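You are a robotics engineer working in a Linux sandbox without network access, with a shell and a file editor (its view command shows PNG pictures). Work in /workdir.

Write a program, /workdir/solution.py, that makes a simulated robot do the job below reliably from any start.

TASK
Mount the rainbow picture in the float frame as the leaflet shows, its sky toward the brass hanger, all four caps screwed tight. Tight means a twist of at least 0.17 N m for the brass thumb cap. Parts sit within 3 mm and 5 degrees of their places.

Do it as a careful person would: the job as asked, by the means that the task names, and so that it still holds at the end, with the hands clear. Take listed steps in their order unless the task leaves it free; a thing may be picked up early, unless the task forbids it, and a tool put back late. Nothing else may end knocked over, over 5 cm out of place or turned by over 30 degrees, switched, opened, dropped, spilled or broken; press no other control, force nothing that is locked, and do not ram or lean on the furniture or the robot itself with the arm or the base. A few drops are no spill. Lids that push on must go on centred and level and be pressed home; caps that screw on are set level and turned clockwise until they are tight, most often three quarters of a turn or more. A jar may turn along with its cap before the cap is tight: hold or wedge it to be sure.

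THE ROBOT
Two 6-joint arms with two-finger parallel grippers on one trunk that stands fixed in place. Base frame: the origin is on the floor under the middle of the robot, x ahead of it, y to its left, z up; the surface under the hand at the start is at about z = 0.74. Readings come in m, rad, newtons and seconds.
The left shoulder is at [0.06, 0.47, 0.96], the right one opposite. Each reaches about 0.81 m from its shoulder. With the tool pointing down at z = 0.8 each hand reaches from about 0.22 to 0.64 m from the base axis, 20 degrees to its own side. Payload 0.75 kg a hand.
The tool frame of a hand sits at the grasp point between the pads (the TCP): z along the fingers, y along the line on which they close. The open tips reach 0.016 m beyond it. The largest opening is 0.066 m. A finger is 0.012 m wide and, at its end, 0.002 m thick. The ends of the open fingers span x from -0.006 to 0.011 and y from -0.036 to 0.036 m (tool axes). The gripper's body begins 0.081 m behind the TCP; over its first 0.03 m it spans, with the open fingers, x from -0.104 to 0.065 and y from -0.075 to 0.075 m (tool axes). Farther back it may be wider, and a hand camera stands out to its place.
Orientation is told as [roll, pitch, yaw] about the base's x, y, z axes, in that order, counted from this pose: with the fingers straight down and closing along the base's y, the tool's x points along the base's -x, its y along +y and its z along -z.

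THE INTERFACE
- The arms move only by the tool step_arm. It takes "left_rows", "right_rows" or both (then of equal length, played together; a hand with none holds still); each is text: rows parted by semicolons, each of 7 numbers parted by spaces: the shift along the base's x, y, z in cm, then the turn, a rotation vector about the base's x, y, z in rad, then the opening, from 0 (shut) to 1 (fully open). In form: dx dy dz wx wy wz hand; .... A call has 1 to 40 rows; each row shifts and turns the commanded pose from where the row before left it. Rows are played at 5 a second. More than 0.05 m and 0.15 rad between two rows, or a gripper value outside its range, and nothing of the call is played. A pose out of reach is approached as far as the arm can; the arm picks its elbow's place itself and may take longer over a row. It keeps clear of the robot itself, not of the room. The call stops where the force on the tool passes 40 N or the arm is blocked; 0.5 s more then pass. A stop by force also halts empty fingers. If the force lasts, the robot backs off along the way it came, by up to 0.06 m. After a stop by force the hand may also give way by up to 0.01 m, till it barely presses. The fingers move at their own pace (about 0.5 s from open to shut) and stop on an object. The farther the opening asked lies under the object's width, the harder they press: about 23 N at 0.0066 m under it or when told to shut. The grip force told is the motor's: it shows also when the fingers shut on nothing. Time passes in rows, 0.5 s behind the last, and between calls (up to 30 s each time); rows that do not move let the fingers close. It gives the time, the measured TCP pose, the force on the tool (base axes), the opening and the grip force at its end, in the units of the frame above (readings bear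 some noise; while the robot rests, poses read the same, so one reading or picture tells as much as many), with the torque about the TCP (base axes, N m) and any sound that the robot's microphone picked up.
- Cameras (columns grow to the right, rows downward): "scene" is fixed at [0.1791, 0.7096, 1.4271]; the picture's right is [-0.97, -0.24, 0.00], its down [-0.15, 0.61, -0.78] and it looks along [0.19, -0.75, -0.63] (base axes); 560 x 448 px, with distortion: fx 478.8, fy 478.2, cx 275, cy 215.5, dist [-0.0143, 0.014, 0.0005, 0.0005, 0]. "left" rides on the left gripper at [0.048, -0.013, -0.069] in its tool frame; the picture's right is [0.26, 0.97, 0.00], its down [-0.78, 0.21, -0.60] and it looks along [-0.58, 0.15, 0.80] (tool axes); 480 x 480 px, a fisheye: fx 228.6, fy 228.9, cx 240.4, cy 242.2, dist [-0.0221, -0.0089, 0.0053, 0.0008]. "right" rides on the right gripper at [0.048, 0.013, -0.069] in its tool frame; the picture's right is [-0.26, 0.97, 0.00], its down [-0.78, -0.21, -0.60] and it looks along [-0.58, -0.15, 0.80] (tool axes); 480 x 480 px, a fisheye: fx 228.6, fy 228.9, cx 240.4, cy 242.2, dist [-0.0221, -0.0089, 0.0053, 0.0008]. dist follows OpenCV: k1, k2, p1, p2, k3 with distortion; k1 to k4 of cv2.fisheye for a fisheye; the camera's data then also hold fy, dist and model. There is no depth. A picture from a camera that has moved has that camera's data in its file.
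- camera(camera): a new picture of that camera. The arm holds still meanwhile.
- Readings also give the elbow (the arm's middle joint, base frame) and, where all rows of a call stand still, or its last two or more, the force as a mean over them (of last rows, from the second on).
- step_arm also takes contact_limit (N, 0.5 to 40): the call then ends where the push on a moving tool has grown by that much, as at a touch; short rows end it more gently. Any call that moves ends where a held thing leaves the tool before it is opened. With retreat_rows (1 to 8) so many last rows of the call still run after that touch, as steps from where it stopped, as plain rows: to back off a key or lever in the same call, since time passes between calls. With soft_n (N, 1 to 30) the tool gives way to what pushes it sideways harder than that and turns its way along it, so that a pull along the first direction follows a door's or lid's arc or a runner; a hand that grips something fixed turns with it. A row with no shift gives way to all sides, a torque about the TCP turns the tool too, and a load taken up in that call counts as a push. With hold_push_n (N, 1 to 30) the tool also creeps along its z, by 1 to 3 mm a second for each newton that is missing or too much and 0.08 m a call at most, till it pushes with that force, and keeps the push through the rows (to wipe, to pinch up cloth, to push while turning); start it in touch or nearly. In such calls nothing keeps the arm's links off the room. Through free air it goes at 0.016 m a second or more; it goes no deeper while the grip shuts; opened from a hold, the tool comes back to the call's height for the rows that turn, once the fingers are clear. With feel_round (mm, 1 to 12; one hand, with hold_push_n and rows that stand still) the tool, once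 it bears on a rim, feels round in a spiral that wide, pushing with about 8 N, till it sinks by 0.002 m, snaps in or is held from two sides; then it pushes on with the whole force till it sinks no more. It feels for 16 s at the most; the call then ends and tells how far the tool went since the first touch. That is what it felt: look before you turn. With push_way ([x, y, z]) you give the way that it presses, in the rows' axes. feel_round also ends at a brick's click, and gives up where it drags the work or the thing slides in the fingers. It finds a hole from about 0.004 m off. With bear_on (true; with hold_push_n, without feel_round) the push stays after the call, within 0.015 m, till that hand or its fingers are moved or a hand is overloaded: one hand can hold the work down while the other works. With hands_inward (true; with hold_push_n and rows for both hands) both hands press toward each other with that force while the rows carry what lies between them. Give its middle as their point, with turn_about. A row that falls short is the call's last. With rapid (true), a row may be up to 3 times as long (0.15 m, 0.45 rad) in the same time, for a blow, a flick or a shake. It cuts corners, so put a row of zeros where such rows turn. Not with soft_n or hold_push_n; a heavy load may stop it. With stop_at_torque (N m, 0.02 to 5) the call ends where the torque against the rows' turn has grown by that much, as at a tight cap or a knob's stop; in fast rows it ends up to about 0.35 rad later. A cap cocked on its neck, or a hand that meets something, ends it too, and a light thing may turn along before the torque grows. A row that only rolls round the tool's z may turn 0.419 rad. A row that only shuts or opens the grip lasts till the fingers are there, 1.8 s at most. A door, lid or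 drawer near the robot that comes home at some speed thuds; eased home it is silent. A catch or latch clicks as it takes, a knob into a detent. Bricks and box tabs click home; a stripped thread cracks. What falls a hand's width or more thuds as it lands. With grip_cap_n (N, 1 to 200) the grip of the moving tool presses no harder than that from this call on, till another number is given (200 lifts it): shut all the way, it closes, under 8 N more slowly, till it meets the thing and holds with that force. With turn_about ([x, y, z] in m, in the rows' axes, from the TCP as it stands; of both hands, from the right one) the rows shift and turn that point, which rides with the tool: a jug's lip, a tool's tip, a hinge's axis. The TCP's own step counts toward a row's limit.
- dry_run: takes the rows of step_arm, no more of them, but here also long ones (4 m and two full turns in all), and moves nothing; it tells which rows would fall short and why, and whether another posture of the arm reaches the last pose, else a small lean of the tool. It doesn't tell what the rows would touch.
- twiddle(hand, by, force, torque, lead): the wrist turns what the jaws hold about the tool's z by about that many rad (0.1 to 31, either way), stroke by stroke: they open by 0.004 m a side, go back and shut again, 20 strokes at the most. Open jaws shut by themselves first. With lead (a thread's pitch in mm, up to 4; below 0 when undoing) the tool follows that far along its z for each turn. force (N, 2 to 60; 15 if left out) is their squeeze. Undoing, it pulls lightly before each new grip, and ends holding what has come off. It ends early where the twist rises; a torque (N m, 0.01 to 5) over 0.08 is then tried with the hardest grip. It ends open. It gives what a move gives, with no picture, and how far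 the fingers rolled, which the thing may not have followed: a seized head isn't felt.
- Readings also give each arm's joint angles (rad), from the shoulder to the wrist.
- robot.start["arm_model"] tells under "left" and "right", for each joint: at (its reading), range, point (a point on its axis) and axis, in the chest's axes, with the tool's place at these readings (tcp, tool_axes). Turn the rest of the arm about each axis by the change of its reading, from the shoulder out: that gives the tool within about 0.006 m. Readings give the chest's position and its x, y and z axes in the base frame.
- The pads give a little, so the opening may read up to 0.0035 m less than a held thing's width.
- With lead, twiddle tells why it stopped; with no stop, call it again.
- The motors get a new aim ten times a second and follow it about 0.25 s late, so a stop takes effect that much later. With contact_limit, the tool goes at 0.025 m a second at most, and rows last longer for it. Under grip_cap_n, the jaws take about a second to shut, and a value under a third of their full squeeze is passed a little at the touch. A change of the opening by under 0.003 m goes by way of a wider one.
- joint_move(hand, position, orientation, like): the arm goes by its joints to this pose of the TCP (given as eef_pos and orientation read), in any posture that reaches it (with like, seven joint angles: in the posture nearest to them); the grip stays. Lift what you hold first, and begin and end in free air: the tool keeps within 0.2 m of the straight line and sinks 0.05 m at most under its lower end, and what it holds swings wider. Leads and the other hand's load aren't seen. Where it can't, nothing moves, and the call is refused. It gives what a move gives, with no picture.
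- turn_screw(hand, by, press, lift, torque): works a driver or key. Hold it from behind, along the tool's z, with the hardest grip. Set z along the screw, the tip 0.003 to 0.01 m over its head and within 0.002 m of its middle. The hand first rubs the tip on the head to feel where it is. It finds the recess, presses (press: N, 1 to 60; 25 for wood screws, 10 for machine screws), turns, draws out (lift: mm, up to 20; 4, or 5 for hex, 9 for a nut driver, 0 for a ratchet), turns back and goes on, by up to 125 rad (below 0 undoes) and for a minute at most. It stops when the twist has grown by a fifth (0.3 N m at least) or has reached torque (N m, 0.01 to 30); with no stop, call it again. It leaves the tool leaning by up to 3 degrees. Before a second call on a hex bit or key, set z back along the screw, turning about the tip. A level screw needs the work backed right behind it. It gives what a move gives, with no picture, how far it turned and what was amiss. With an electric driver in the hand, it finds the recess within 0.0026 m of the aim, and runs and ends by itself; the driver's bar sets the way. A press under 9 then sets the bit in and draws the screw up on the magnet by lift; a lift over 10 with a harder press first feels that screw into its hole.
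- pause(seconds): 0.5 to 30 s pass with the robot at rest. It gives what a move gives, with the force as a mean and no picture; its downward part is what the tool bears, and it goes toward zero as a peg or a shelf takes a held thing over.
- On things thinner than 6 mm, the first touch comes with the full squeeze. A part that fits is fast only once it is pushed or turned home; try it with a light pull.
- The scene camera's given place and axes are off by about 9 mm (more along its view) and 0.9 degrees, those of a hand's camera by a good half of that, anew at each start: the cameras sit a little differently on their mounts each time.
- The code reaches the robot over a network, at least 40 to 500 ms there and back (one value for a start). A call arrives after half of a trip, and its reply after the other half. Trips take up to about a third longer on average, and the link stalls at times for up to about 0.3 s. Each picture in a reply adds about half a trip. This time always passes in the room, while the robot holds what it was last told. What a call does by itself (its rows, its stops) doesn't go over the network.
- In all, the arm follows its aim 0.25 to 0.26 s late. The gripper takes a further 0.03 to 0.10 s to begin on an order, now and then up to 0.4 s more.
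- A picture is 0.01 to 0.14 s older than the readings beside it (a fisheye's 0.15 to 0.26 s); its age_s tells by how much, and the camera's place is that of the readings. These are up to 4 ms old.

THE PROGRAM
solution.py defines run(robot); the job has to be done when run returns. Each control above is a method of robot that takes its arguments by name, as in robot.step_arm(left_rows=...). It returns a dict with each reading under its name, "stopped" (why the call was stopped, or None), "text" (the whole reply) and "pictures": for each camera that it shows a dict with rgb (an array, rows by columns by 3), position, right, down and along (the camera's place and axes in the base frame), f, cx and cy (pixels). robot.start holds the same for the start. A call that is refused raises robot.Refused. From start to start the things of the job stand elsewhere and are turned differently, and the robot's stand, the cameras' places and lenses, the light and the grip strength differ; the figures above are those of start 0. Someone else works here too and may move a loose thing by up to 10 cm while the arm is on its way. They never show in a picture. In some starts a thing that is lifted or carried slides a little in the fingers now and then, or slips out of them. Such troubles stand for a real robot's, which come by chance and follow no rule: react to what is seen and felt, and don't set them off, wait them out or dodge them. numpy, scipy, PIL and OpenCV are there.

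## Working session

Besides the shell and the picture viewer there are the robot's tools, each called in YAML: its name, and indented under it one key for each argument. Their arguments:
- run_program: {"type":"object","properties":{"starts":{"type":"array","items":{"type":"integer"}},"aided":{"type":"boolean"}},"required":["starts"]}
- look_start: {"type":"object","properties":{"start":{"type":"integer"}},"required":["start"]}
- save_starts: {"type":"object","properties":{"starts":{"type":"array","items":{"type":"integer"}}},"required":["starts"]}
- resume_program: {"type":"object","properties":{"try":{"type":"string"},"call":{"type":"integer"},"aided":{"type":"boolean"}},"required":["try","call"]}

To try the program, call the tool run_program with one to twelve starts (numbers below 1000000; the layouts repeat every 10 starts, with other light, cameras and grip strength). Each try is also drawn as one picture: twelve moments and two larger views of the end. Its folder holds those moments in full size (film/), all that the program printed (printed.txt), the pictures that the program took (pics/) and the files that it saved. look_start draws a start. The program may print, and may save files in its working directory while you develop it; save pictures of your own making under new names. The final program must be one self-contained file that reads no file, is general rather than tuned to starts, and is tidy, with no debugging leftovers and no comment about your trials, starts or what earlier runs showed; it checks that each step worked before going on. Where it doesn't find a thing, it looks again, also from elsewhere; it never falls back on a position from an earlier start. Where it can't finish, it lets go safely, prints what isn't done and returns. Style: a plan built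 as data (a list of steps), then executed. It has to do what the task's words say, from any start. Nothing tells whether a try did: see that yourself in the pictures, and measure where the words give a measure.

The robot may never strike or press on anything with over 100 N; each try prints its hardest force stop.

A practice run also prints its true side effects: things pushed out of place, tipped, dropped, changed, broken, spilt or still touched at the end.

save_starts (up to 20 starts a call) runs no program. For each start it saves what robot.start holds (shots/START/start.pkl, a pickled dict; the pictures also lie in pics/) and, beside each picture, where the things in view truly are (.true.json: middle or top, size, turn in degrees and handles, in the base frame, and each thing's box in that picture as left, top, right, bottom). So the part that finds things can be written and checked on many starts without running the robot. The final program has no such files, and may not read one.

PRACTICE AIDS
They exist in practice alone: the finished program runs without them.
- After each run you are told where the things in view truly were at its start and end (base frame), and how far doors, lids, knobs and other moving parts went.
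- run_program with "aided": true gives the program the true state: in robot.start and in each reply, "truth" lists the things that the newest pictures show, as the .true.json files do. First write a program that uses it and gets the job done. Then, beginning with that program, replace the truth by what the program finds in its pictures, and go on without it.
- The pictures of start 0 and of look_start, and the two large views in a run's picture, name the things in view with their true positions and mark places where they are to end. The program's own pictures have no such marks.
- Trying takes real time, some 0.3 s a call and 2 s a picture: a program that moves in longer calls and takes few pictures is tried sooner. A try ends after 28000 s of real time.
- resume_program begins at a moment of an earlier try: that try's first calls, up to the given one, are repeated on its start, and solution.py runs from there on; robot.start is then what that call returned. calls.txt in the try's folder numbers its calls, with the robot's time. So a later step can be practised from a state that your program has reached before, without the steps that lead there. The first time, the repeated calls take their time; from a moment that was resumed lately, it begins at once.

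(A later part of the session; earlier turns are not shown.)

```bash
cd /workdir && cat src/30_things.py src/40_arm.py
```

```text
# ---------------------------------------------------------------- the kit
# Kit axes: the origin lies on the table under the frame's place on the board, x toward the hanger, z up.

TABLE_HEIGHT = 0.74
BOARD_HALF, BOARD_TOP, BOARD_PLACE = np.array([0.1593, 0.3994, 0.0]), 0.009, np.array([-0.01, 0.0, 0.0])
BACK_HALF, BACK_TOP = np.array([0.0898, 0.1145, 0.0]), 0.0222
HANGER = np.array([[0.075, -0.016, BOARD_TOP], [0.115, 0.016, 0.026]])
PLATE_HALF, PLATE_THICK = np.array([0.075, 0.1, 0.0]), 0.004
PICTURE_HALF = np.array([0.0557, 0.0697, 0.0])
REST_PLACES = np.array([[-0.07, 0.27, 0.033], [-0.07, -0.27, 0.033]])
STUD_TOP, STUD_RADIUS, HOLE_RADIUS = 0.0587, 0.0028, 0.0039
STUDS = np.array([[x, y, 0.0] for x in (0.06, -0.06) for y in (0.085, -0.085)])


def outline_marks(half, low, high, eye, spacing, **style):
    """The outline of a slab: a side's lower edge where the side faces the eye, else its upper one."""
    rows = []
    for normal, along in ((X, Y), (-X, Y), (Y, X), (-Y, X)):
        middle, run = normal * half, along * half * 0.97
        middle = middle + Z * (low if (eye - middle) @ normal > 0 else high)
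        rows.append(line_marks(middle - run, middle + run, normal, spacing, **style))
    return np.vstack(rows)


def flank_marks(foot, radius, low, high, eye, spacing, **style):
    """The two straight sides of an upright cylinder's outline."""
    toward = (eye - foot) * (1, 1, 0)
    share = min(radius / (np.linalg.norm(toward) + 1e-9), 0.99)
    rows = []
    for sign in (1, -1):
        normal = unit(toward) * share + sign * np.cross(Z, unit(toward)) * np.sqrt(1 - share ** 2)
        side = foot + normal * radius
        rows.append(line_marks(side + Z * low, side + Z * high, normal, spacing, **style))
    return np.vstack(rows)


def box_distance(points, low, high):
    """Signed distances from the box between these two corners."""
    beyond = np.maximum(low - points, points - high)
    return np.linalg.norm(np.maximum(beyond, 0), axis=-1) + np.minimum(beyond.max(-1), 0)


def post_distance(points, radius, low, high):
    """Signed distances from a cylinder round the z axis."""
    flat = np.stack([np.hypot(points[..., 0], points[..., 1]), points[..., 2]], -1)
    return box_distance(flat, np.array([-radius, low]), np.array([radius, high]))


def sliding(shift, spin=0.0):
    """The slack of something that lies on a level surface."""
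    return slack((shift, shift, 0), (0, 0, spin))


class Slab(Rigid):
    """Something flat. play is how far it may have slid since it was last seen."""
    half, low, high, play = None, 0.0, 0.0, 0.0006

    def bounds(self):
        return Z * self.low - self.half, Z * self.high + self.half

    def distance(self, points):
        return box_distance(self.local(points), *self.bounds())

    def hides(self, eye, points):
        eye, points = self.local(eye), self.local(points)
        low, high = self.bounds()
        rim = np.array([0.0015, 0.0015, 0.0])
        a, b = ((corner - eye) / (points - eye + 1e-12) for corner in (low - rim, high + rim))
        enters, leaves = np.minimum(a, b).max(-1), np.maximum(a, b).min(-1)
        return (enters < leaves) & (enters < 0.98) & (leaves > 0)

    def spans(self, points, margin=0.0):
        return (np.abs(self.local(points)[..., :2]) < self.half[:2] + margin).all(-1)


class Board(Slab):
    half, high = BOARD_HALF, BOARD_TOP

    def marks(self, eye):
        return outline_marks(self.half, self.low, self.high, eye, 0.01, tint=WARM)


class Rests(Slab):
    """The pair of bars that a plate is laid out on."""
    half, low = np.array([0.042, 0.057, 0.0]), -0.024


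class Back(Slab):
    """The frame's back with its studs, and what has been mounted on it."""
    half, low, high = BACK_HALF, BOARD_TOP, BACK_TOP

    def __init__(self, T):
        super().__init__(T)
        self.mounted = {}

    def mount(self, thing):
        self.mounted[thing] = inverse(self.T) @ thing.T

    def marks(self, eye):
        panels = [carry_marks(T, thing.marks(carry(inverse(T), eye), holes=False))
                  for thing, T in self.mounted.items() if isinstance(thing, Panel)]
        return np.vstack([outline_marks(self.half, self.low, self.high, eye, 0.005, tint=DARK), *panels])

    def stud(self, index, height=STUD_TOP):
        return carry(self.T, STUDS[index] + Z * height)

    def distance(self, points):
        local = self.local(points)
        studs = post_distance(np.abs(local) - STUDS[0], STUD_RADIUS, 0, STUD_TOP)
        return np.min([super().distance(points), studs, box_distance(local, *HANGER)], axis=0)


class Plate(Slab):
    """A plate with four holes; its origin is the middle of its underside, which ends at the height seat."""
    half, high = PLATE_HALF, PLATE_THICK


class Panel(Plate):
    name, seat = "picture", BACK_TOP

    def marks(self, eye, holes=True):
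        rings = [ring_marks(hole + Z * PLATE_THICK, HOLE_RADIUS, 8, tint=NO_BLUE)
                 for hole in STUDS if holes and np.linalg.norm(hole - eye) < 0.2]
        return np.vstack([outline_marks(self.half, 0.0038, 0.0038, eye, 0.006, tint=WHITE),
                          outline_marks(PICTURE_HALF, 0.0044, 0.0044, eye, 0.006, tint=GEMS, weight=0.6), *rings])


class Pane(Plate):
    name, seat = "pane", 0.0442

    def marks(self, eye):
        return outline_marks(self.half - (0.0005, 0.0004, 0), 0.0022, 0.0022, eye, 0.005, tint=GREEN, kind=RIDGE)

    def hides(self, eye, points):
        return np.zeros(points.shape[:-1], bool)


class Part(Rigid):
    """A small round part; its origin is its middle, which ends at the height seat, and z is its axis."""
    radius = height = None

    @property
    def axis(self):
        return self.T[:3, 2]

    @property
    def lying(self):
        return abs(self.axis[2]) < 0.7

    def distance(self, points):
        return post_distance(self.local(points), self.radius, -self.height / 2, self.height / 2)

    def marks(self, eye):
        face = Z * np.copysign(self.height / 2, eye[2])
        near, far = (ring_marks(end, self.radius, 20, kind=ANY) for end in (face, -face))
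        facing = (unit(eye - near[:, :3]) * near[:, 6:9]).sum(1)
        rows = [near[facing < 0.3], far[facing > 0.2]]
        if facing.max() > 0.25:
            ends = 0.42 * self.height
            rows.append(flank_marks(np.zeros(3), self.radius, -ends, ends, eye, 0.003 / facing.max(), kind=ANY))
        if unit(eye - face) @ unit(face) > 0.3 and self.bore(face[2]):
            rows.append(ring_marks(face, self.bore(face[2]), 10, tint=DARK))
        return np.vstack(rows)


class Spacer(Part):
    name, radius, height, seat = "spacer", 0.009, 0.018, 0.0352

    @staticmethod
    def bore(end):
        return 0.0039


class Cap(Part):
    name, radius, height, seat = "cap", 0.012, 0.015, 0.0557

    @staticmethod
    def bore(end):
        return 0.0035 * (end < 0)


class Kit:
    """Where everything is believed to be."""

    def __init__(self):
        self.board, self.back = Board(pose(BOARD_PLACE)), Back(pose())
        self.rests = [Rests(pose(place)) for place in REST_PLACES]
        self.known, self.plates, self.parts = {}, [], []

    def landmarks(self):
        return [self.board, self.back, *self.plates]

    def screens(self):
        """What may hide an edge."""
        return [self.back, *self.plates, *self.rests]

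    def obstacles(self):
        for thing, T in self.back.mounted.items():
            thing.T = self.back.T @ T
        return [self.board, self.back, *self.rests, *self.plates, *self.parts, *self.back.mounted]

    def clearance(self, points, but=()):
        return min(points[..., 2].min(), *(thing.distance(points).min() for thing in self.obstacles() if thing not in but))

    def floor(self, point):
        """The height of what a small part at this point stands on."""
        slabs = [thing for thing in self.obstacles() if isinstance(thing, (Board, Back, Plate)) and thing.spans(point)]
        return max([0.0] + [slab.place[2] + slab.high for slab in slabs])


def trespass(points):
    """How far points stray from the room over the board, outside which other things may stand."""
    x, y, z = np.moveaxis(points - BOARD_PLACE, -1, 0)
    beyond, beside = x - BOARD_HALF[0], np.abs(y) - BOARD_HALF[1]
    return np.maximum(0, np.max([beyond - 0.035 - 0.45 * z, np.minimum(beside - 0.025, 0.085 - z), beside - 0.17], axis=0))

# ---------------------------------------------------------------- the arms

FULL_WIDTH, TIP = 0.066, 0.016
MOUNTS = {"left": pose([0.0476, -0.0127, -0.069], turn([-0.544, -0.418, 1.2645])),
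          "right": pose([0.0476, 0.0127, -0.069], turn([-0.449, -0.5825, 1.7593]))}
DEAD_BAND = np.array([5.0, 11.5, 7.0, 2.2, 2.0, 6.0]) * 1e-3
JOINTS_LOW = np.array([-2.9, -0.7, 0.55, -2.9, 0.22, -2.95])
JOINTS_HIGH = np.array([2.9, 1.19, 2.75, 2.9, 2.15, 2.95])
FINGER_BLADE = np.array([[-2.4, 0, 16], [7.3, 0, 16], [-2.4, 2, 16], [7.3, 2, 16], [13.7, 16, -16], [-14, 16, -16],
                         [-28, 7, -55], [20, 7, -55], [16, 30, -55], [-28, 30, -55]]) * 1e-3
FINGER_HEEL = np.array([[x, y, z] for x in (-22, 16)
                        for y, z in ((16, -17), (27, -22), (31, -30), (33, -62), (8, -62))]) * 1e-3

# A finger's cross-sections: z, least x, greatest x, thickness.
FINGER_SECTIONS = np.array([[-80, -28, 20, 33], [-55, -28, 20, 33], [-30, -20, 16, 31], [-22, -17, 15, 27],
                            [-16, -14, 13.7, 16], [16, -3, 8, 2.3]]) * 1e-3
# Opposite corners of the gripper's rail, side block, camera and wrist.
HAND_BOXES = np.array([[[-28, -75, -105], [24, 75, -81]], [[-104, -28, -135], [-28, 28, -92]],
                       [[24, -30, -100], [65, 30, -66]], [[-32, -32, -225], [32, 32, -105]]]) * 1e-3


def finger_solids(width):
    return [(solid + Y * width / 2) * (1, sign, 1) for sign in (1, -1) for solid in (FINGER_BLADE, FINGER_HEEL)]


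def lattice(low, high, spacing):
    """Points on the faces of a box, no farther apart than spacing."""
    runs = [np.linspace(a, b, int(np.ceil((b - a) / spacing)) + 1) for a, b in zip(low, high)]
    points = np.array(list(itertools.product(*runs)))
    return points[((points == low) | (points == high)).any(1)]


@functools.cache
def hand_points(width):
    """Points on the skin of a hand, in tool axes."""
    finger = []
    for z in TIP + 0.008 - np.geomspace(0.008, 0.1, 16):
        low, high, thick = (np.interp(z, FINGER_SECTIONS[:, 0], column) for column in FINGER_SECTIONS.T[1:])
        finger += [(x, y + width / 2, z) for x, y in lattice((low, 0), (high, thick), 0.01)]
    return np.vstack([finger, np.multiply(finger, (1, -1, 1)), *(lattice(*box, 0.02) for box in HAND_BOXES)])


def gravity_levers(hand, q):
    """The lever of the hand's weight about each joint, and that of the elbow's weight."""
    T, axes, points = chain(hand, q)
    return [(np.cross(weight - points, -Z) * axes).sum(1) for weight in (T[:3, 3] - 0.1 * T[:3, 2], points[2])]


class Fingers(Rigid):
    """The fingers' outline as their own camera sees it, in tool axes."""

    def __init__(self, width):
        super().__init__(np.eye(4))
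        self.width = width

    def marks(self, eye):
        edges = (((5.2, 0, 16), (-0.3, 0, 16), (0, -1, 1), 0.001),
                 ((-3.2, 0.22, 13.8), (-18.9, 4.56, -30), (-1, -1, 0), 0.002),
                 ((7.65, 2.9, 14.1), (13.35, 15.0, -14.1), (1, 1, 0), 0.0015))
        return np.vstack([line_marks(*((np.array(end) * 1e-3 + Y * self.width / 2) * (1, sign, 1) for end in (a, b)),
                                     np.multiply(outward, (1, sign, 1)), spacing, tint=DARK, weight=3.0)
                          for sign in (1, -1) for a, b, outward, spacing in edges])


class Arm:
    """One arm, with a Kalman filter for what parts its readings from its true pose in kit axes.

    The errors: the base's pose (6), joint offsets (6), sag of four joints, the camera's mount (6).
    """
    PRIOR = np.r_[0.02, 0.02, 0.006, 0.004, 0.004, 0.06,
                  0.01, 0.01, 0.012, 0.04, 0.04, 0.04, [0.006] * 4, [0.005] * 3, [0.005] * 3]
    UNMODELLED = np.r_[[0.0008] * 3, [0.004] * 3]

    def __init__(self, hand):
        self.hand = hand
        self.base = pose(-Z * TABLE_HEIGHT)
        self.errors = np.zeros(len(self.PRIOR))
        self.doubt = np.diag(self.PRIOR ** 2)
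        self.reading = self.aim = self.width = self.force = self.torque = None
        self.drift = np.zeros(6)
        self.opening = FULL_WIDTH
        self.mount_known = False
        self.load = self.hold = None

    def read(self, reply):
        get = lambda name: np.array(reply[f"{self.hand}_{name}"], float)
        told = pose(get("eef_pos"), Rotation.from_euler("xyz", get("orientation")).as_matrix() @ DOWN)
        angles = np.delete(get("joint angles"), 2)
        solved = backward(self.hand, told, angles)
        self.reading = angles if solved is None or np.abs(solved - angles).max() > 0.02 else solved
        self.width, self.force, self.torque = float(get("gripper_width")), get("wrist_force"), get("ft_torque")

    def offsets(self, q, errors):
        levers = gravity_levers(self.hand, q)[0][1:5] / (0.5, 0.3, 0.1, 0.1)
        return errors[6:12] + np.r_[0, errors[12:16] * levers, 0]

    def stand(self, errors):
        return pose(errors[:3], turn(errors[3:6])) @ self.base

    def tool(self, q, errors=None):
        errors = self.errors if errors is None else errors
        return self.stand(errors) @ forward(self.hand, q + self.offsets(q, errors))

    def mount(self, errors=None):
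        return nudged(MOUNTS[self.hand], (self.errors if errors is None else errors)[16:])

    @property
    def T(self):
        """Where the tool is meant to be."""
        return self.tool(self.aim)

    @property
    def actual(self):
        return self.tool(self.reading)

    @property
    def root(self):
        return carry(self.stand(self.errors), shoulder(self.hand))

    def solids(self):
        """The corners of convex solids round the hand and the forearm, in kit axes."""
        boxes = [np.array(list(itertools.product(*box.T))) for box in HAND_BOXES]
        cube = np.array(list(itertools.product((-0.03, 0.03), repeat=3)))
        elbow, wrist = carry(self.stand(self.errors), chain(self.hand, self.reading)[2][2:4])
        return [carry(self.actual, solid) for solid in finger_solids(self.width) + boxes] + [np.vstack([elbow + cube, wrist + cube])]

    def joints(self, T, near=None):
        q = backward(self.hand, inverse(self.stand(self.errors)) @ T, near)
        return None if q is None else q - self.offsets(q - self.offsets(q, self.errors), self.errors)

    def room(self, T):
        """How far (rad) the joints stay from their limits at this pose; below 0 it is out of reach."""
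        q = self.joints(T)
        return -1.0 if q is None else min((q - JOINTS_LOW).min(), (JOINTS_HIGH - q).min())

    def calibrate_mount(self, view):
        """Finds the camera's true place on the hand from the fingers in its picture."""
        fingers = Fingers(self.width)
        view.T, view.slack = MOUNTS[self.hand], slack(0.005, 0.005)
        fit = Fit([view], [fingers], reaches=(30, 10, 4, 2), guesses=200)
        self.mount_known = fit.support(fingers) > 0.6
        if self.mount_known:
            self.errors[16:] = gap(MOUNTS[self.hand], view.T)
            self.doubt[16:, 16:] = fit.spread(view)

    def predict(self, q):
        """The camera's pose at these readings, its slopes by the errors, and its covariance."""
        camera = lambda errors: self.tool(q, errors) @ self.mount(errors)
        T = camera(self.errors)
        slopes = np.column_stack([gap(T, camera(self.errors + e * 1e-4)) * 1e4 for e in np.eye(len(self.errors))])
        return T, slopes, slopes @ self.doubt @ slopes.T + np.diag(self.UNMODELLED ** 2)

    def learn(self, slopes, before, step, after):
        gain = self.doubt @ slopes.T @ np.linalg.inv(before)
        self.errors = self.errors + gain @ step
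        self.doubt = self.doubt - gain @ (before - after) @ gain.T
        self.doubt[:12, :12] += np.diag(np.r_[[1e-4] * 6, [3e-4] * 6] ** 2)

    def settle(self, q):
        """Takes in that the arm has come to rest at q in free air; half of a small miss is chance."""
        miss = np.linalg.norm(forward(self.hand, q)[:3, 3] - forward(self.hand, self.aim)[:3, 3])
        self.aim = self.aim + (q - self.aim) * np.interp(miss, (0.002, 0.006), (0.55, 1.0))

    def command(self):
        """The pose to ask for, so that the soft joints stop at the aim despite weight and friction."""
        hand, elbow = gravity_levers(self.hand, self.aim)
        sag = hand * (0, 0.027, 0.035, 0.07, 0.07, 0) + elbow * (0, 0.038, 0, 0, 0, 0)
        return forward(self.hand, self.aim - sag + DEAD_BAND * self.drift)

    def rows(self, path, openings):
        """The rows that lead along a joint path."""
        rows, last = [], self.command()
        for q, opening in zip(path, openings):
            self.drift = np.clip(self.drift + (q - self.aim) / 0.0006, -1, 1)
            self.aim, self.opening = q, opening
            lead = self.command()
            step, last = gap(last, lead), lead
            rows.append(" ".join(f"{v:.5f}" for v in (*step[:3] * 100, *step[3:], opening / FULL_WIDTH)))
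        return ";".join(rows)
```

```bash
cd /workdir && cat src/50_rig.py src/60_find.py src/62_parts.py
```

```text
# ---------------------------------------------------------------- moving and looking

FAST, SLOW, CREEP = 0.036, 0.014, 0.005
ROW_TURN = 0.115
TRAVEL_HEIGHT = 0.095
PARKED = np.array([0.3, -0.15, 1.95, 0.0, 1.35, 0.0])
CLEAR_SIGHT = unit(np.array([-0.2, 0.0, 1.0]))


class Trouble(Exception):
    """A step did not work out."""


def aim_axes(yaw, lean=0.0):
    """Tool axes: jaws level and across yaw; with lean above 0 the tips point along yaw, camera below."""
    return turn(Z * yaw) @ turn(-Y * lean) @ DOWN


def eased(length):
    """Shares of a way, one a row, for a way that takes this many rows at full pace."""
    full = int(np.ceil(length - 0.2))
    paces = np.array([1.0] if length < 0.5 else [0.6] + [1.0] * (full - 1) + [0.45, 0.15])
    return np.cumsum(paces) / paces.sum()


def paced(arm, path, pace):
    """A joint path from the arm's aim on, cut anew into rows of at most this pace."""
    path = np.vstack([arm.aim, *path])
    poses = [forward(arm.hand, q) for q in path]
    steps = np.array([gap(a, b) for a, b in zip(poses, poses[1:])])
    lengths = np.max([np.linalg.norm(steps[:, :3], axis=1) / pace, np.abs(np.diff(path, axis=0)).max(1) / 0.16,
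                      np.linalg.norm(steps[:, 3:], axis=1) / min(ROW_TURN, pace * 8)], axis=0)
    ends = np.r_[0, np.cumsum(lengths + 1e-9)]
    return np.column_stack([np.interp(eased(ends[-1]) * ends[-1], ends, joint) for joint in path.T])


def straight(arm, goals, start=None):
    """The joint path that leads straight through these tool poses."""
    path = [arm.aim if start is None else start]
    for here, goal in zip([arm.tool(path[0]), *goals], goals):
        step = gap(here, goal)
        count = 1 + int(max(np.linalg.norm(step[:3]) / 0.012, np.linalg.norm(step[3:]) / 0.08))
        for share in np.arange(1, count + 1) / count:
            path.append(arm.joints(nudged(here, step * share), path[-1]))
            if path[-1] is None:
                raise Trouble("a pose is out of reach")
    return path[1:]


class Rig:
    """The robot, and what it knows of the kit."""

    def __init__(self, robot):
        self.robot, self.kit = robot, Kit()
        self.arms = [Arm(hand) for hand in HANDS]
        self.note(robot.start)
        for arm in self.arms:
            arm.aim = arm.reading

    def other(self, arm):
        return self.arms[arm is self.arms[0]]

    def note(self, reply):
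        for arm in self.arms:
            arm.read(reply)
        return reply

    def play(self, paths, openings=None, **options):
        """Plays joint paths together. Returns False where the robot stopped on the way."""
        count = max(map(len, paths.values()))
        paths = {arm: np.pad(path, ((0, count - len(path)), (0, 0)), "edge") for arm, path in paths.items()}
        openings = {arm: np.broadcast_to(arm.opening if openings is None else openings, count) for arm in paths}
        for part in np.array_split(np.arange(count), -(-count // 40)):
            rows = {f"{arm.hand}_rows": arm.rows(path[part], openings[arm][part]) for arm, path in paths.items()}
            reply = self.note(self.robot.step_arm(**rows, **options))
            if reply["stopped"] or "out of reach" in reply["text"]:
                for arm in paths:
                    arm.aim, arm.drift = arm.reading, np.zeros(6)
                return False
        return True

    def move(self, arm, *goals, pace=SLOW, opening=None, **options):
        return self.play({arm: paced(arm, straight(arm, goals), pace)}, opening, **options)

    def grip(self, arm, opening):
        return self.play({arm: [arm.aim]}, opening)

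    def travel(self, arm, goal, opening=None):
        """Goes to a pose in free air: up, over everything on the board by the joints, and down."""
        def aloft(T):
            lowest = carry(T, hand_points(FULL_WIDTH))[:, 2].min()
            return shifted(T, Z * max(0.0, TRAVEL_HEIGHT - lowest))

        path = straight(arm, [aloft(arm.T)])
        end = arm.joints(aloft(goal))
        if end is None:
            raise Trouble("a pose is out of reach")
        over = [aloft(arm.tool(q)) for q in np.linspace(path[-1], end, 25)[1:]]
        path = paced(arm, path + straight(arm, [*over, goal], path[-1]), FAST)
        risen = np.maximum.accumulate([arm.tool(q)[2, 3] > TRAVEL_HEIGHT - 0.01 for q in path])
        if not self.play({arm: path}, None if opening is None else np.where(risen, opening, arm.opening)):
            raise Trouble(f"the {arm.hand} arm was held up on its way")
        arm.settle(arm.reading)

    def park(self, arm):
        if np.abs(arm.aim - PARKED).max() > 0.1:
            self.travel(arm, arm.tool(PARKED))

    def clear_way(self, arm):
        self.park(self.other(arm))

    def vantage(self, arm, point, distance, twist=0.0, lean=0.0):
        """A pose for a picture of the point, leaning away from the shoulder as far as the reach needs."""
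        radial = bearing(point - arm.root)
        for tilt in np.arange(lean, 1.2, 0.08):
            axes = turn(np.cross(heading(radial), Z) * tilt) @ aim_axes(radial + twist)
            T = pose(point - axes @ (arm.mount()[:3, 3] + CLEAR_SIGHT * distance), axes)
            T = shifted(T, Z * max(0.0, TRAVEL_HEIGHT - T[2, 3]))
            if arm.room(T) > 0.05:
                return T
        raise Trouble("a place cannot be looked at")

    def frame_view(self, arm, picture):
        """Gives a new picture its expected pose and masks the robot in it."""
        view = View(picture)
        q = backward(arm.hand, view.T @ inverse(MOUNTS[arm.hand]), arm.reading)
        view.joints = arm.reading if q is None else q
        if not arm.mount_known:
            arm.calibrate_mount(view)
        view.T = arm.mount()
        for solid in finger_solids(arm.width):
            view.cover(solid, 3)
        view.free[int(view.project([-0.02, 0.0, -0.06])[1]):] = False
        view.T = arm.tool(view.joints) @ view.T
        for solid in self.other(arm).solids():
            view.cover(solid, 3)
        return view

    def locate(self, arm, view, screens=()):
        """Places the view by the kit's edges; what lies loose on the board may have slid a little."""
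        expected, slopes, doubt = arm.predict(view.joints)
        view.T, view.slack = expected, np.linalg.cholesky(doubt)
        loose = {thing: thing.T for thing in self.kit.landmarks()[1:]}
        for thing in loose:
            thing.slack = sliding(thing.play, 5 * thing.play)
        rough = np.sqrt(doubt.diagonal()[3:].max()) > 0.008
        shaken = max(thing.play for thing in loose) > 0.002
        search = ((40, 12, 5, 3), 300) if rough else ((24, 10, 5, 3), 100) if shaken else ((12, 5, 3), 30)
        view.fit = fit = Fit([view], self.kit.landmarks(), [*self.kit.screens(), *screens], *search)
        view.placed = fit.support(view) > 0.25
        if view.placed:
            arm.learn(slopes, doubt, gap(expected, view.T), fit.spread(view))
        else:
            view.T = expected
        for thing, T in loose.items():
            if view.placed and fit.support(thing) > 0.4:
                thing.play = np.hypot(Slab.play, np.sqrt(fit.spread(thing)[:3, :3].max()))
            else:
                thing.T = T
        for mover in (view, *loose):
            mover.slack = slack()
        view.tool = view.T @ inverse(arm.mount())
        return view

    def peek(self, arm, screens=()):
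        """A new, placed picture from this hand."""
        picture = self.robot.camera(camera=arm.hand)["pictures"][arm.hand]
        return self.locate(arm, self.frame_view(arm, picture), screens)

    def look(self, arm, screens=()):
        """The same for a hand in free air, which learns from it where it has come to rest."""
        view = self.peek(arm, screens)
        seen = arm.joints(view.tool, arm.reading)
        arm.settle(arm.reading if seen is None else seen)
        return view

    def look_at(self, arm, point, distance, twist=0.0, lean=0.0):
        self.travel(arm, self.vantage(arm, np.asarray(point, float), distance, twist, lean), FULL_WIDTH)
        return self.look(arm)


# ---------------------------------------------------------------- finding things

# What each hand looks at on its own side: x, y, the camera's distance, its twist and its lean.
SURVEY = ((-0.1, 0.16, 0.26, -0.7, -0.1), (0.12, 0.14, 0.21, 0.3, 0.15), (0.12, 0.35, 0.2, 1.2, 0.0),
          (-0.08, 0.38, 0.19, -0.9, -0.2), (-0.12, 0.27, 0.21, 0.4, 0.0))
# Where a hand goes when it does not see the frame: its first joint, and its roll.
LOOKOUTS = ((0.7, 0.6), (0.3, 0.0), (1.0, 1.2), (0.6, -0.6))
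WRIST_ERROR = 0.1


def frame_guesses(view):
    """Kit poses, in the view's axes, at which a dark rectangle lies on something light."""
    across = np.linspace(-0.7, 0.7, 4)
    inside = np.array([(x, y, 0) for x in across for y in across]) * BACK_HALF
    around = [normal * (BACK_HALF + 0.032) + along * BACK_HALF * share
              for normal, along in ((X, Y), (-X, Y), (Y, X), (-Y, X)) for share in across]
    places = np.array(list(itertools.product(np.arange(0.25, 0.7, 0.012), np.arange(-0.35, 0.35, 0.012), [0.0])))
    guesses = []
    for yaw in np.linspace(-0.6, 0.6, 11):
        pixels = view.project(places[:, None] + np.vstack([inside, around]) @ turn(Z * yaw).T + Z * BACK_TOP)
        light = np.ma.masked_array(np.log(view.colours(pixels)[..., 1] + 12), ~view.shows(pixels))
        inner, sides = light[:, :16], light[:, 16:].reshape(-1, 4, 4).mean(2)
        contrast = (sides - inner.mean(1)[:, None]).filled(0.25).clip(max=1.0)
        scores = (contrast.mean(1) + contrast.min(1) - inner.std(1)).filled(-9) - 0.3 * abs(yaw)
        guesses += [(scores[k], places[k], yaw) for k in np.argsort(-scores)[:40]]
    distinct = []
    for _, place, yaw in sorted(guesses, key=lambda guess: -guess[0]):
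        if len(distinct) < 4 and all(np.linalg.norm(place - T[:3, 3]) > 0.04 for T in distinct):
            distinct.append(pose(place, turn(Z * yaw)))
    return distinct


def spot_frame(rig, arm, picture):
    """How well the board and the frame show in this picture, and the kit's pose in base axes."""
    view, kit = rig.frame_view(arm, picture), rig.kit
    camera, results = view.T, []
    for guess in frame_guesses(view):
        view.T, view.slack = inverse(guess) @ camera, slack(0.012, 0.05)
        kit.back.T, kit.back.slack = pose(), sliding(0.004, 0.02)
        fit = Fit([view], [kit.board, kit.back], [kit.back], (36, 12, 5, 3), 200)
        yaw = gap(view.T, camera)[5]
        level = turn(Z * (yaw - np.clip(yaw, -WRIST_ERROR, WRIST_ERROR)))
        place = (camera[:3, 3] - level @ view.place) * (1, 1, 0)
        shown = min(fit.tally(thing)[0] / (fit.tally(thing)[1] + 30) for thing in (kit.board, kit.back))
        results.append((shown, pose(place + Z * TABLE_HEIGHT, level)))
    kit.back.T = pose()
    return max(results, key=lambda result: result[0])


def find_frame(rig):
    """Sets up the kit's axes from the first pictures, or from further ones."""
    results = [spot_frame(rig, arm, rig.robot.start["pictures"][arm.hand]) for arm in rig.arms]
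    for (swing, roll), arm in itertools.product(LOOKOUTS, rig.arms):
        if max(shown for shown, _ in results) > 0.4:
            break
        rig.clear_way(arm)
        rig.travel(arm, arm.tool(np.array([swing, 0.1, 1.5, 0.0, 1.45, roll])))
        results.append(spot_frame(rig, arm, rig.robot.camera(camera=arm.hand)["pictures"][arm.hand]))
    shown, place = max(results, key=lambda result: result[0])
    if shown < 0.3:
        raise Trouble("the frame was not found")
    rig.kit.back.play = 0.004
    for arm in rig.arms:
        arm.base = inverse(place)
    spot_plates(rig.kit, [rig.locate(arm, rig.frame_view(arm, rig.robot.start["pictures"][arm.hand])) for arm in rig.arms])


def fit_plate(kit, plate, views, guesses, doubt):
    """Sets the plate to the best fit near one of the guesses. Returns how well it shows there."""
    results = []
    for guess in guesses:
        plate.T, plate.slack = guess, doubt
        found, sought = Fit(views, [plate], kit.screens(), (28, 10, 5, 3), 100).tally(plate)
        results.append((found / (sought + 15), plate.T))
    shown, plate.T = max(results, key=lambda result: result[0])
    plate.slack = slack()
    return shown


def spot_plates(kit, views):
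    """Looks on the rests for the plates that are not known yet."""
    for kind in (Panel, Pane):
        if kind not in kit.known:
            plate = kind(pose())
            if fit_plate(kit, plate, views, [rests.T for rests in kit.rests], sliding(0.01, 0.05)) > 0.45:
                plate.play = 0.002
                kit.known[kind] = plate
                kit.plates.append(plate)


def survey(rig, arms, variant=0):
    """Pictures of the whole work place; each variant looks from elsewhere."""
    views = []
    for arm in arms:
        rig.clear_way(arm)
        side = SIDE[arm.hand]
        for x, y, distance, twist, lean in SURVEY:
            point = np.array([x, -side * y, BOARD_TOP]) + heading(2.4 * variant) * 0.04 * (variant > 0)
            views.append(rig.look_at(arm, point, distance, side * twist * (-1) ** variant, lean))
            spot_plates(rig.kit, views[-1:])
    return [view for view in views if view.placed]


CELL = 0.0015
WORK_PLACE = np.array([[-0.21, -0.51], [0.28, 0.51]])


def open_to(kit, view, points):
    """Which of the points this view shows."""
    shown = view.shows(view.project(points))
    for screen in kit.screens():
        shown[shown] = ~screen.hides(view.place, points[shown])
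    return shown


def roundness(kit, views, points):
    """For a level grid of points, how much the edges round each look like a small ring in the views."""
    total = weight = 0
    for view in views:
        sight = view.place - points
        distance = np.linalg.norm(sight, axis=2)
        steepness = sight[..., 2] / distance
        share = open_to(kit, view, points) * (steepness > 0.45) * (0.2 * steepness / distance) ** 2
        total, weight = total + share * grain(view.colours(view.project(points)), 0.035), weight + share
    edges = total / (weight + 0.05)
    steps = np.arange(-11, 12) * CELL
    offsets, answers = steps + 1j * steps[:, None], []
    for radii in ((HOLE_RADIUS, Spacer.radius), (Cap.radius,)):
        ring = sum(np.exp(-0.5 * ((np.abs(offsets) - radius) / CELL) ** 2) for radius in radii)
        kernel = ring * np.exp(2j * np.angle(offsets)) / ring.sum()
        answers.append(sum(cv2.filter2D(part(edges).copy(), -1, part(kernel)) for part in (np.real, np.imag)))
    return np.max(answers, axis=0)


def round_spots(kit, views, area, count):
    """The places in the area that most look as if a small part were there."""
    grid = np.dstack(np.meshgrid(*(np.arange(*span, CELL) for span in area.T), 0.0))
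    score = np.max([roundness(kit, views, grid + Z * height) for height in (0.012, 0.025, 0.045)], axis=0)
    peaks = (score == ndimage.maximum_filter(score, 15)) & (score > 0.24)
    return grid[peaks][np.argsort(-score[peaks])[:count]]


def likeness(kit, views, part):
    """From 0 to 1: how well the edges in the views run along the part's outline."""
    agreement = []
    for view in views:
        _, _, pixels, normals = visible_marks(view, part, kit.screens())
        columns, rows = np.rint(pixels).astype(int).T
        agreement += list((view.grain[rows, columns] * (normals @ (1, -1j)) ** 2).real)
    return np.sum(agreement) / (len(agreement) + 8)


def brassiness(kit, views, part):
    """The log of red over blue in the part's more yellow places."""
    points = carry(part.T, lattice(-np.ones(3), np.ones(3), 0.7) * (0.6 * part.radius, 0.6 * part.radius, 0.4 * part.height))
    colours = np.vstack([view.colours(view.project(points[None]))[0][open_to(kit, view, points)] for view in views])
    return np.quantile(np.log(colours + 8) @ WARM, 0.7) if len(colours) else 0.0


def refit(kit, views, part, doubt, guesses=0):
    """Fits the part's pose within the doubt. Returns how well it shows there."""
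    part.slack = doubt
    nearest = min(np.linalg.norm(view.place - part.place) for view in views)
    reach = int(np.clip(2.5 * doubt[:3].max() * views[0].focal[0] / nearest, 5, 24))
    fit = Fit(views, [part], kit.screens(), (reach, 4, 2), guesses)
    part.slack = slack()
    return (fit.support(part) + likeness(kit, views, part)) / 2


def examine(kit, views, spot, kinds=(Spacer, Cap), enough=0.75):
    """The standing or lying part that best explains what the views show at the spot, or None."""
    spot = spot * (1, 1, 0)
    top = spot + Z * (kit.floor(spot) + 0.014)
    views = [view for view in views if open_to(kit, view, top[None])[0]]
    views = sorted(views, key=lambda view: np.linalg.norm((view.place - top) * (1.5, 1.5, 1)))[:3]
    floors = {kit.floor(spot + heading(angle) * 0.008) for angle in np.arange(4) * np.pi / 2}
    found = []
    for yaw in (None, *np.arange(6) * np.pi / 6) if views else ():
        for kind, floor in itertools.product(kinds, floors):
            if yaw is None:
                part, doubt = kind(pose(spot + Z * (floor + kind.height / 2))), sliding(0.004)
            else:
                part = kind(pose(spot + Z * (floor + kind.radius), turn(Z * yaw) @ turn(Y * np.pi / 2)))
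                doubt = sliding(0.005, 0.2)
            part.shown = refit(kit, views, part, doubt, 60) - 0.04 * part.lying
            part.brass = brassiness(kit, views, part)
            found.append(part)
        if max(part.shown for part in found) > enough:
            break
    return found
```

```bash
cd /workdir && cat dev/harness.py dev/lib.py dev/ds.py dev/det.py dev/mos.py dev/fake.py dev/lay.py && python3 dev/lay.py
```

```text
# ======== dev harness
import pickle, time
class Rec:
    def __init__(s,robot):
        s.r=robot; s.start=robot.start; s.Refused=robot.Refused; s.log=[('start',{},robot.start)]; s.truth=robot.start.get('truth'); s.out=open('out.txt','w'); s.t=0; s.extra=[]
        b=[t for t in s.truth or [] if 'board' in t['name']]
        s.O=np.array(b[0]['centre'])*(1,1,0)+(.01,0,.74) if b else None
    def __getattr__(s,n):
        def f(**k):
            r=getattr(s.r,n)(**k); s.log.append((n,k,r)); s.t=r.get('time',s.t); s.last=r
            if r.get('truth'): s.truth=r['truth']
            ex={a:b for a,b in r.items() if a not in('stopped','text','time','truth','pictures','taken','arm_model','stops so far') and not a.startswith(('left_','right_','chest','left joints','right joints'))}
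            if r.get('stopped') or ex: s.say('!!',n,r.get('stopped'),ex)
            return r
        return f
    def say(s,*a):
        with np.printoptions(suppress=True,linewidth=200,precision=1): print(len(s.log)-1,*a,file=s.out,flush=True)
    def things(s,name): return [(np.array(t['centre'])-s.O,t['yaw'],t['tilt']) for t in s.truth if name in t['name']]
    def tell(s,name,near=None):
        T=s.things(name)
        if near is not None: T=sorted(T,key=lambda t:np.linalg.norm(t[0]-near))[:1]
        return [((t[0]*1e3).round().tolist(),t[1],t[2]) for t in T]
    def save(s): pickle.dump(dict(log=s.log,extra=s.extra),open('log.pkl','wb'))
import glob,pickle,json,sys,time
for _f in sorted(glob.glob('/workdir/src/[0-9]*.py')): exec(compile(open(_f).read(),_f,'exec'))
from mos import mos
np.set_printoptions(suppress=True,linewidth=200,precision=2)
def readT(rep,h): return pose(rep[h+'_eef_pos'],Rotation.from_euler('xyz',rep[h+'_orientation']).as_matrix()@DOWN)
def overlay(v,bodies,solids=(),S=1,mask=False):
    im=v.rgb.astype(np.uint8).copy()
    if mask: im[~v.free]=im[~v.free]//2+np.array([0,0,40],np.uint8)
    if S!=1: im=cv2.resize(im,None,fx=S,fy=S,interpolation=cv2.INTER_CUBIC)
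    for b in bodies:
        for p in visible_marks(v,b,solids)[2]: cv2.circle(im,tuple(np.rint((p+.5)*S-.5).astype(int)),1,(255,0,255),-1)
    return im
def crop(im,c,r):
    x,y=np.clip(np.rint(c).astype(int),0,im.shape[0]-1); return cv2.copyMakeBorder(im,r,r,r,r,0)[y:y+2*r,x:x+2*r]
from lib import *
def dataset(d):
    P=pickle.load(open(d+'/log.pkl','rb')); L=P['log']; O=[np.array(t['centre'])*(1,1,0)+(.01,0,.74) for t in L[0][2]['truth'] if 'board' in t['name']][0]
    kit=Kit(); kit.plates=[Panel(pose(REST_PLACES[0])),Pane(pose(REST_PLACES[1]))]; V=[]; truth={}
    for i,h,T,free in P['extra']:
        v=View(L[i][2]['pictures'][h]); v.T=T; v.free=free; v.hand=h; v.slack=slack(.002,.005); Fit([v],kit.landmarks(),kit.screens(),(5,3)); v.slack=slack(); V.append(v)
    for n,k,r in L:
        for t in r.get('truth') or []:
            c=np.array(t['centre'])-O
            if ('spacer' in t['name'] or 'cap' in t['name']) and all(np.linalg.norm(c-k)>.005 for k in truth): truth[tuple(c)]=(t['name'].split()[-1],t['yaw'],t['tilt'])
    S=[v for h in HANDS for v in [w for w in V if w.hand==h][:5]]
    return kit,S,[v for v in V if v not in S],truth
DIRS=sorted(glob.glob('/workdir/runs/009_*'))
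from ds import *
def best(F,kind,ly):
    g=[p for p in F if p.name==kind and p.lying==ly]; return max(g,key=lambda p:p.shown)
for d in DIRS[int(sys.argv[1])::2]:
    kit,S,C,truth=dataset(d); t=time.time(); sp=round_spots(kit,S,WORK_PLACE,40); fp=[]; o={}
    for i,s in enumerate(sp):
        F=examine(kit,S,s,enough=2)
        if not F: continue
        c=min(truth,key=lambda c:np.linalg.norm((c-s)[:2])); b=max(F,key=lambda p:p.shown)
        if np.linalg.norm((c-s)[:2])<.02:
            k,y,ti=truth[c]; p=best(F,k,ti>45); q=best(F,k,not ti>45); w=max(x.shown for x in F if x.name!=k)
            o.setdefault(c,'%s%s#%d %.2f/%.2f/%.2f b%.1f e%.0f'%(k[0],'L'*(ti>45),i,p.shown,q.shown,w,p.brass,np.linalg.norm(p.place-c)*1e3))
        else: fp.append((round(b.shown,2).item(),b.name[0]+'L'*int(b.lying),*np.int32(b.place[:2]*1e3).tolist(),round(float(b.brass),1)))
    print(d[-2:],round(time.time()-t),len(o),' | '.join(o.values()),'\n     fp',sorted(fp)[::-1][:3],flush=True)
import sys,numpy as np
from PIL import Image,ImageDraw
def mos(ims,out,cols=3,labels=None):
    ims=[Image.open(i).convert('RGB') if isinstance(i,str) else Image.fromarray(np.ascontiguousarray(i)) for i in ims]
    w=max(i.width for i in ims);h=max(i.height for i in ims);cols=min(cols,len(ims));rows=(len(ims)+cols-1)//cols
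    M=Image.new('RGB',(w*cols,h*rows))
    for k,i in enumerate(ims):
        M.paste(i,(k%cols*w,k//cols*h))
        if labels: ImageDraw.Draw(M).text((k%cols*w+2,k//cols*h+2),str(labels[k]),fill=(255,255,0))
    M.save(out)
if __name__=='__main__':
    mos(sys.argv[3:],sys.argv[1],int(sys.argv[2]),[a.split('/')[-1] for a in sys.argv[3:]])
# kinematic stand-in to catch exceptions before a real run
from lib import *
class FakeBot:
    Refused=type('Refused',(Exception,),{})
    def __init__(s,n):
        s.start=pickle.load(open(f'../shots/{n}/start.pkl','rb')); s.r={k:v for k,v in s.start.items()}; s.q={h:np.delete(s.r[h+'_joint angles'],2) for h in HANDS}; s.C={}; s.r['time']=0
        s.start['truth']=json.load(open(f'../shots/{n}/pics/000_right.true.json'))['things']
        for h in HANDS: a=Arm(h); a.aim=s.q[h]; s.C[h]=a.command()
    def step_arm(s,**k):
        s.r['text']=''; s.r['stopped']=None
        for h in HANDS:
            rows=k.get(h+'_rows','').split(';'); assert len(rows)<=40
            if not rows[0]: continue
            for row in rows:
                v=np.array(row.split(),float); assert np.linalg.norm(v[:3])<5 and np.linalg.norm(v[3:6])<.15 and 0<=v[6]<=1,v
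                s.C[h]=nudged(s.C[h],np.r_[v[:3]/100,v[3:6]]); q=backward(h,s.C[h],s.q[h]); a,b=gravity_levers(h,q); q=q+a*(0,.027,.035,.07,.07,0)+b*(0,.038,0,0,0,0)
                if np.abs(q).max()>3.04 or not .1<q[4]<2.2: print('LIMIT',h,q)
                s.q[h]=np.clip(s.q[h],q-DEAD_BAND,q+DEAD_BAND)
            T=forward(h,s.q[h]); s.r.update({h+'_eef_pos':T[:3,3],h+'_orientation':Rotation.from_matrix(T[:3,:3]@DOWN).as_euler('xyz'),h+'_joint angles':np.insert(s.q[h],2,0),h+'_gripper_width':v[6]*.066}); n=len(rows)
        s.r['time']+=.8+.2*n; return dict(s.r)
    def camera(s,camera):
        p=dict(s.start['pictures'][camera]); T=forward(camera,s.q[camera])@MOUNTS[camera]; p.update(rgb=p['rgb']*0,position=T[:3,3],right=T[:3,0],down=T[:3,1],along=T[:3,2]); return {'pictures':{camera:p}}
if __name__=='__main__':
    exec(open('../solution.py').read())
    for n in sys.argv[1:]: b=FakeBot(int(n)); run(b); print(n,b.r['time'])
from lib import *
LAY={}
for s in range(10):
    T={}
    for ss in (s,s+10):
      for f in glob.glob(f'../shots/{ss}/pics/*.true.json'):
        for t in json.load(open(f))['things']:
            if not any(k[0]==t['name'] and np.abs(np.subtract(k[1],t['centre'])).max()<.004 for k in T): T[t['name'],tuple(t['centre'])]=t
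    O=np.array([k[1] for k in T if 'board' in k[0]][0])*(1,1,0)+(.01,0,.74)
    LAY[s]=(O,[(t['name'],np.array(t['centre'])-O,t.get('yaw'),t.get('tilt'),t.get('size')) for t in T.values()])
    if __name__=='__main__':
        print(s,O[:2]*1e3)
        for n in ('spacer','cap','leaflet','basket'):
            print('   ',n,[(*(c[:2]*1e3).round().astype(int).tolist(),*([y,ti] if ti or n in('leaflet','basket') else [])) for nm,c,y,ti,_ in LAY[s][1] if n in nm])
        print('   ',{nm for nm,*_ in LAY[s][1]}-{'silver spacer','brass thumb cap','float frame leaflet','frame project board','walnut frame back','clear acrylic pane','rainbow gem panel'})Traceback (most recent call last):
  File "/workdir/dev/lay.py", line 9, in <module>
    O=np.array([k[1] for k in T if 'board' in k[0]][0])*(1,1,0)+(.01,0,.74)
               ~~~~~~~~~~~~~~~~~~~~~~~~~~~~~~~~~~~~^^^
IndexError: list index out of range
```

```bash
cd /workdir && cat dev/e2.py dev/e3.py; cat dev/setup0.py
```

```text
def about(T,p,v): return pose(p,turn(v))@pose(-np.asarray(p))@T
def captest(R):
    rig=setup(R); L,A=rig.arms
    G=lambda p:pose(p,aim_axes(.5))@pose([-.002,0,-.0125])
    c=np.array([.1,-.29,0])
    for h in (.07,.04,.03):
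        c=min(R.things('cap'),key=lambda t:np.linalg.norm(t[0]-c))[0]; rig.swing(A,G(c+Z*h),opening=.045)
    servo(R,rig,A,G(c+Z*.025),n=2); servo(R,rig,A,G(c),.0012,2)
    rig.grip(A,0); v=rig.look(A); R.say('w',A.width,R.log[-2][2]['right_grasp_force'],R.tell('cap',c))
    H=inverse(v.tool)@pose(c); H[1,3]=0; R.say('hold',H[:3,3]*1e3)
    rig.move(A,G(c+Z*.09)); s=rig.back.stud(3); at=lambda h:pose(s+Z*(.0075+h))@inverse(H)
    rig.swing(A,at(.03)); servo(R,rig,A,at(.004)); R.say(R.tell('cap',s))
    rig.move(A,at(-.007),pace=CREEP); rig.grip(A,.036); R.say('released',R.tell('cap',s))
    rig.back.slack=slack((.002,.002,0),(0,0,.02))
    for i in range(14):
        c=rig.back.stud(3,R.things('cap') and min(R.things('cap'),key=lambda t:np.linalg.norm(t[0]-s))[0][2])
        T0=pose(c,aim_axes(bearing(c-A.root)+1.3))@pose([-.002,0,-.0125])
        rig.move(A,T0,pace=FAST); v=rig.look(A); R.say('at',gap(T0,v.tool)*1e3)
        rig.grip(A,0); R.say('shut',A.width*1e3,A.force,A.torque*100,R.tell('cap',s))
        for k in range(3):
            T=about(T0,c,-Z*.87*(k+1))
            rig.move(A,about(T0,c,-Z*.87*(k+.5)),shifted(T,-Z*.001),pace=FAST,stop_at_torque=.45); R.say('  turn',gap(T,A.actual)*1e3,A.force,A.torque*100,R.tell('cap',s),R.tell('back'))
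        rig.grip(A,.036); R.say('open',R.tell('cap',s))
    rig.move(A,shifted(A.T,Z*.08))
    rig.swing(L,pose([-.02,.12,.2],aim_axes(np.pi/2,-.6)))
    for yaw,w in ((0,0),(np.pi/2,0),(np.pi/2,.066),(2.6,0)):
        rig.swing(A,pose([-.02,-.1,.09],aim_axes(yaw)),opening=w); rig.look(A); v=rig.look(L); R.extra.append((v.T,A.T,w,len(R.log)-1))
def fork(point,yaw,pitch,flip,w,s=0.):
    Rm=pinch_axes(yaw,pitch,flip); up=Rm[:,1]*np.sign(Rm[2,1]); return pose(point-Rm[:,2]*(TIP-s)+up*(w/2+.1*s)-Rm[:,0]*.001,Rm)
def watch(R,rig,arm,plate,key,sl=(.003,.03)):
    plate.slack=slack(*sl); v=rig.place_view(arm,rig.snap(arm)); rig.solids.append(plate); f=rig.locate(arm,v); rig.solids.pop(); P=plate.T
    g=Fit([v],[plate],(),(25,10,5,3),100); plate.slack=slack()
    R.say('  watch',arm.hand,round(f.support(v),2),round(g.support(plate),2),'moved',gap(P,plate.T)*1e3,'at',plate.place*1e3,np.degrees(turn_vector(plate.T[:3,:3])),R.tell(key),R.tell('back'))
    R.extra.append((len(R.log)-1,v.T,plate.T,key,v.free))
def platetest(R,rig,A,plate,key):
    B=rig.other(A); rad=np.radians; sd=SIDE[A.hand]; inw=Y*sd; yaw=bearing(inw); s=.022; f=-sd
    E=plate.place-inw*.1
    T0=fork(E-inw*.008-Z*.010,yaw,.7,f,.03)
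    rig.swing(A,shifted(T0,Z*.08),opening=.03); rig.look(A); servo(R,rig,A,T0,.002,2)
    rig.move(A,fork(E-Z*.003,yaw,.5,f,.026,s),opening=.026); R.say('in',R.tell(key),A.force)
    rig.landmarks.remove(plate); rig.solids=[b for b in rig.solids if b is not plate]
    P=E+inw*.146; path=[];ws=[]
    for u in np.linspace(0,1,9)[1:]:
        a=rad(10)*u; th=.5+(rad(22)-.5)*u; w=.026+(.012-.026)*u
        path.append(A.joints(fork(P+.146*(-inw*np.cos(a)+Z*np.sin(a)),yaw,th,f,w,s),A.aim)); ws.append(w)
    rig.play({A:path},{A:ws}); R.say('raised',R.tell(key),A.force); rig.grip(A,0); R.say('shut',A.width*1e3,R.tell(key),A.force)
    rig.move(A,fork(E+inw*.02+Z*.06,yaw,rad(6),f,.002,s),fork(E+inw*.03+Z*.09,yaw,rad(6),f,.002,s)); v=rig.look(A); R.say('lifted',A.width*1e3,R.tell(key),np.degrees(np.arcsin(-v.tool[2,2])))
    ax=np.cross(Z,inw)
    hold=inverse(fork(E,yaw,-.1,f,.002,s))@plate.T; plate.T=A.T@hold; R.say('expect',plate.place*1e3)
    far=inw*.085
    goal=lambda h,t=rad(12):rig.back.T@pose(far+Z*(STUD_TOP+h),turn(ax*t))@pose(-far)
    ledge=lambda y,z,p:fork(carry(rig.back.T,inw*y+Z*z),yaw+np.pi,p,-f,.066)
    rig.swing(B,shifted(ledge(.09,.040,.6),Z*.07),opening=.066); servo(R,rig,B,ledge(.09,.040,.6),.002,2)
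    rig.move(A,shifted(goal(.025),-inw*.05)@inverse(hold),pace=.02); rig.move(A,shifted(goal(.012),-inw*.012)@inverse(hold))
    for i,h in enumerate((.006,.004,.003,.003,None)):
        plate.T=A.actual@hold; watch(R,rig,B,plate,key,(.006,.04) if i==0 else (.002,.015)); hold=inverse(A.actual)@plate.T
        miss=carry(inverse(rig.back.T),carry(plate.T,[far+X*.06,far-X*.06]))-[far+X*.06,far-X*.06]-Z*STUD_TOP; R.say('miss',miss.ravel()*1e3)
        A.aim=A.reading
        if h is None or i>0 and np.abs(miss[:,:2]).max()<.0008: break
        rig.move(A,goal(h)@inverse(hold),pace=CREEP)
    rig.move(A,goal(-.008,rad(14))@inverse(hold),pace=CREEP); plate.T=A.actual@hold; R.say('down',A.force,A.width*1e3); watch(R,rig,B,plate,key); R.camera(camera='scene')
    E=carry(plate.T,-inw*.1); path=[];ws=[]
    E1=carry(rig.back.T,-inw*.1+Z*.048)
    for u in np.linspace(0,1,15):
        w=.008+.022*u; path.append(A.joints(fork(E+(E1-E)*u,yaw,rad(8.3)+(.6-rad(8.3))*u,f,w,s-.006*u),A.aim)); ws.append(w)
    rig.play({A:path[:9]},{A:ws[:9]}); plate.T=goal(-.012,rad(6)); R.say('hinged'); watch(R,rig,B,plate,key); watch(R,rig,A,plate,key)
    rig.play({A:path[9:]},{A:ws[9:]}); plate.T=goal(-.012,rad(1)); R.say('level'); watch(R,rig,B,plate,key); watch(R,rig,A,plate,key); R.camera(camera='scene')
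    z=.0265 if plate is rig.panel else .0315
    for y in (.093,.106):
        pa=rig.line(A,[fork(carry(rig.back.T,-inw*y+Z*z),yaw,.8,f,.03)],CREEP); pb=rig.line(B,[ledge(y,z,.8)],CREEP); n=max(len(pa),len(pb))
        rig.play({A:pa+pa[-1:]*(n-len(pa)),B:pb+pb[-1:]*(n-len(pb))}); R.say('lowered',R.tell(key),R.tell('back'),A.force,B.force)
    for a in (A,B): rig.move(a,shifted(a.T,Z*.08-Y*SIDE[a.hand]*.01))
    plate.T=goal(z-.0043-STUD_TOP,0); watch(R,rig,B,plate,key); watch(R,rig,A,plate,key); rig.solids.append(plate)
    for a in (A,B): rig.swing(a,pose([-.08,-.3*SIDE[a.hand],.18],aim_axes(0)))
def main(R):
    if R.start['left_eef_pos'][0]==.314: return captest(R)
    rig=setup(R); L,A=rig.arms; rig.back.slack=slack((.001,.001,0),(0,0,.01))
    platetest(R,rig,L,rig.panel,'gem'); platetest(R,rig,A,rig.pane,'acrylic')
def main(R):
    rig=Rig(R); find_frame(rig); R.say('plates',[(p.name,p.place*1e3) for p in rig.kit.plates])
    look=rig.look
    def lk(arm,**k):
        A,T=arm.actual,arm.T; v=look(arm,**k); R.say(arm.hand,round(v.fit.support(v),2),gap(A,v.tool)*1e3,gap(T,A)*1e3); R.extra.append((len(R.log)-1,arm.hand,v.T,v.free)); return v
    rig.look=lk; seen={}
    for arm in rig.arms:
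        survey(rig,[arm])
        for n,k,r in R.log:
            for t in r.get('truth') or []:
                if 'spacer' in t['name'] or 'cap' in t['name']: seen[tuple(np.round(t['centre'],2))]=np.array(t['centre'])-R.O
        for c in sorted(seen.values(),key=lambda c:c[0]):
            if c[1]*SIDE[arm.hand]<0:
                try: rig.look_at(arm,c,.15)
                except Trouble as e: R.say(e)
    R.say('plates',[(p.name,p.place*1e3) for p in rig.kit.plates],rig.kit.back.place*1e3)
def run(robot):
    R=Rec(robot)
    try: main(R)
    finally: R.save()
def setup(R):
    rig=Rig(R)
    rig.board,rig.back,rig.panel,rig.pane=Board(pose([-.01,0,0])),Back(pose()),Panel(pose([-.07,.27,REST_TOP])),Pane(pose([-.07,-.27,REST_TOP]))
    rig.landmarks=[rig.board,rig.back,rig.panel,rig.pane]; rig.solids=[rig.back,rig.panel]
    for arm in rig.arms:
        arm.base=pose(-R.O); v=View(R.start['pictures'][arm.hand]); ok=arm.calibrate_mount(v); f=rig.locate(arm,rig.place_view(arm,v)); R.say(ok,f.support(v))
    for arm in rig.arms:
        s=SIDE[arm.hand]
        for p,yaw,lean in (((-.05,.24,.2),.5,0),((0,.2,.11),1.2,.4),((-.08,.3,.12),-.5,-.2),((-.08,.33,.2),.3,0)):
            rig.swing(arm,pose(np.array(p)*(1,-s,1),aim_axes(s*yaw,lean))); A=arm.actual; v=rig.look(arm); R.say(arm.hand,round(v.fit.support(v),2),gap(A,v.tool)*1e3)
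    return rig
def servo(R,rig,arm,T,tol=.0008,n=4):
    for i in range(n):
        rig.move(arm,T); v=rig.look(arm); e=gap(v.tool,T); R.say('  servo',e*1e3,'read',gap(arm.actual,v.tool)[:3]*1e3)
        if np.linalg.norm(e[:2])<tol and abs(e[2])<2*tol: break
def pinch_axes(yaw,pitch,flip):
    z=heading(yaw)*np.cos(pitch)-Z*np.sin(pitch); x=flip*np.cross(Z,heading(yaw)); return np.column_stack([x,np.cross(z,x),z])
def run(robot):
    R=Rec(robot)
    try: main(R)
    finally: R.save()
```

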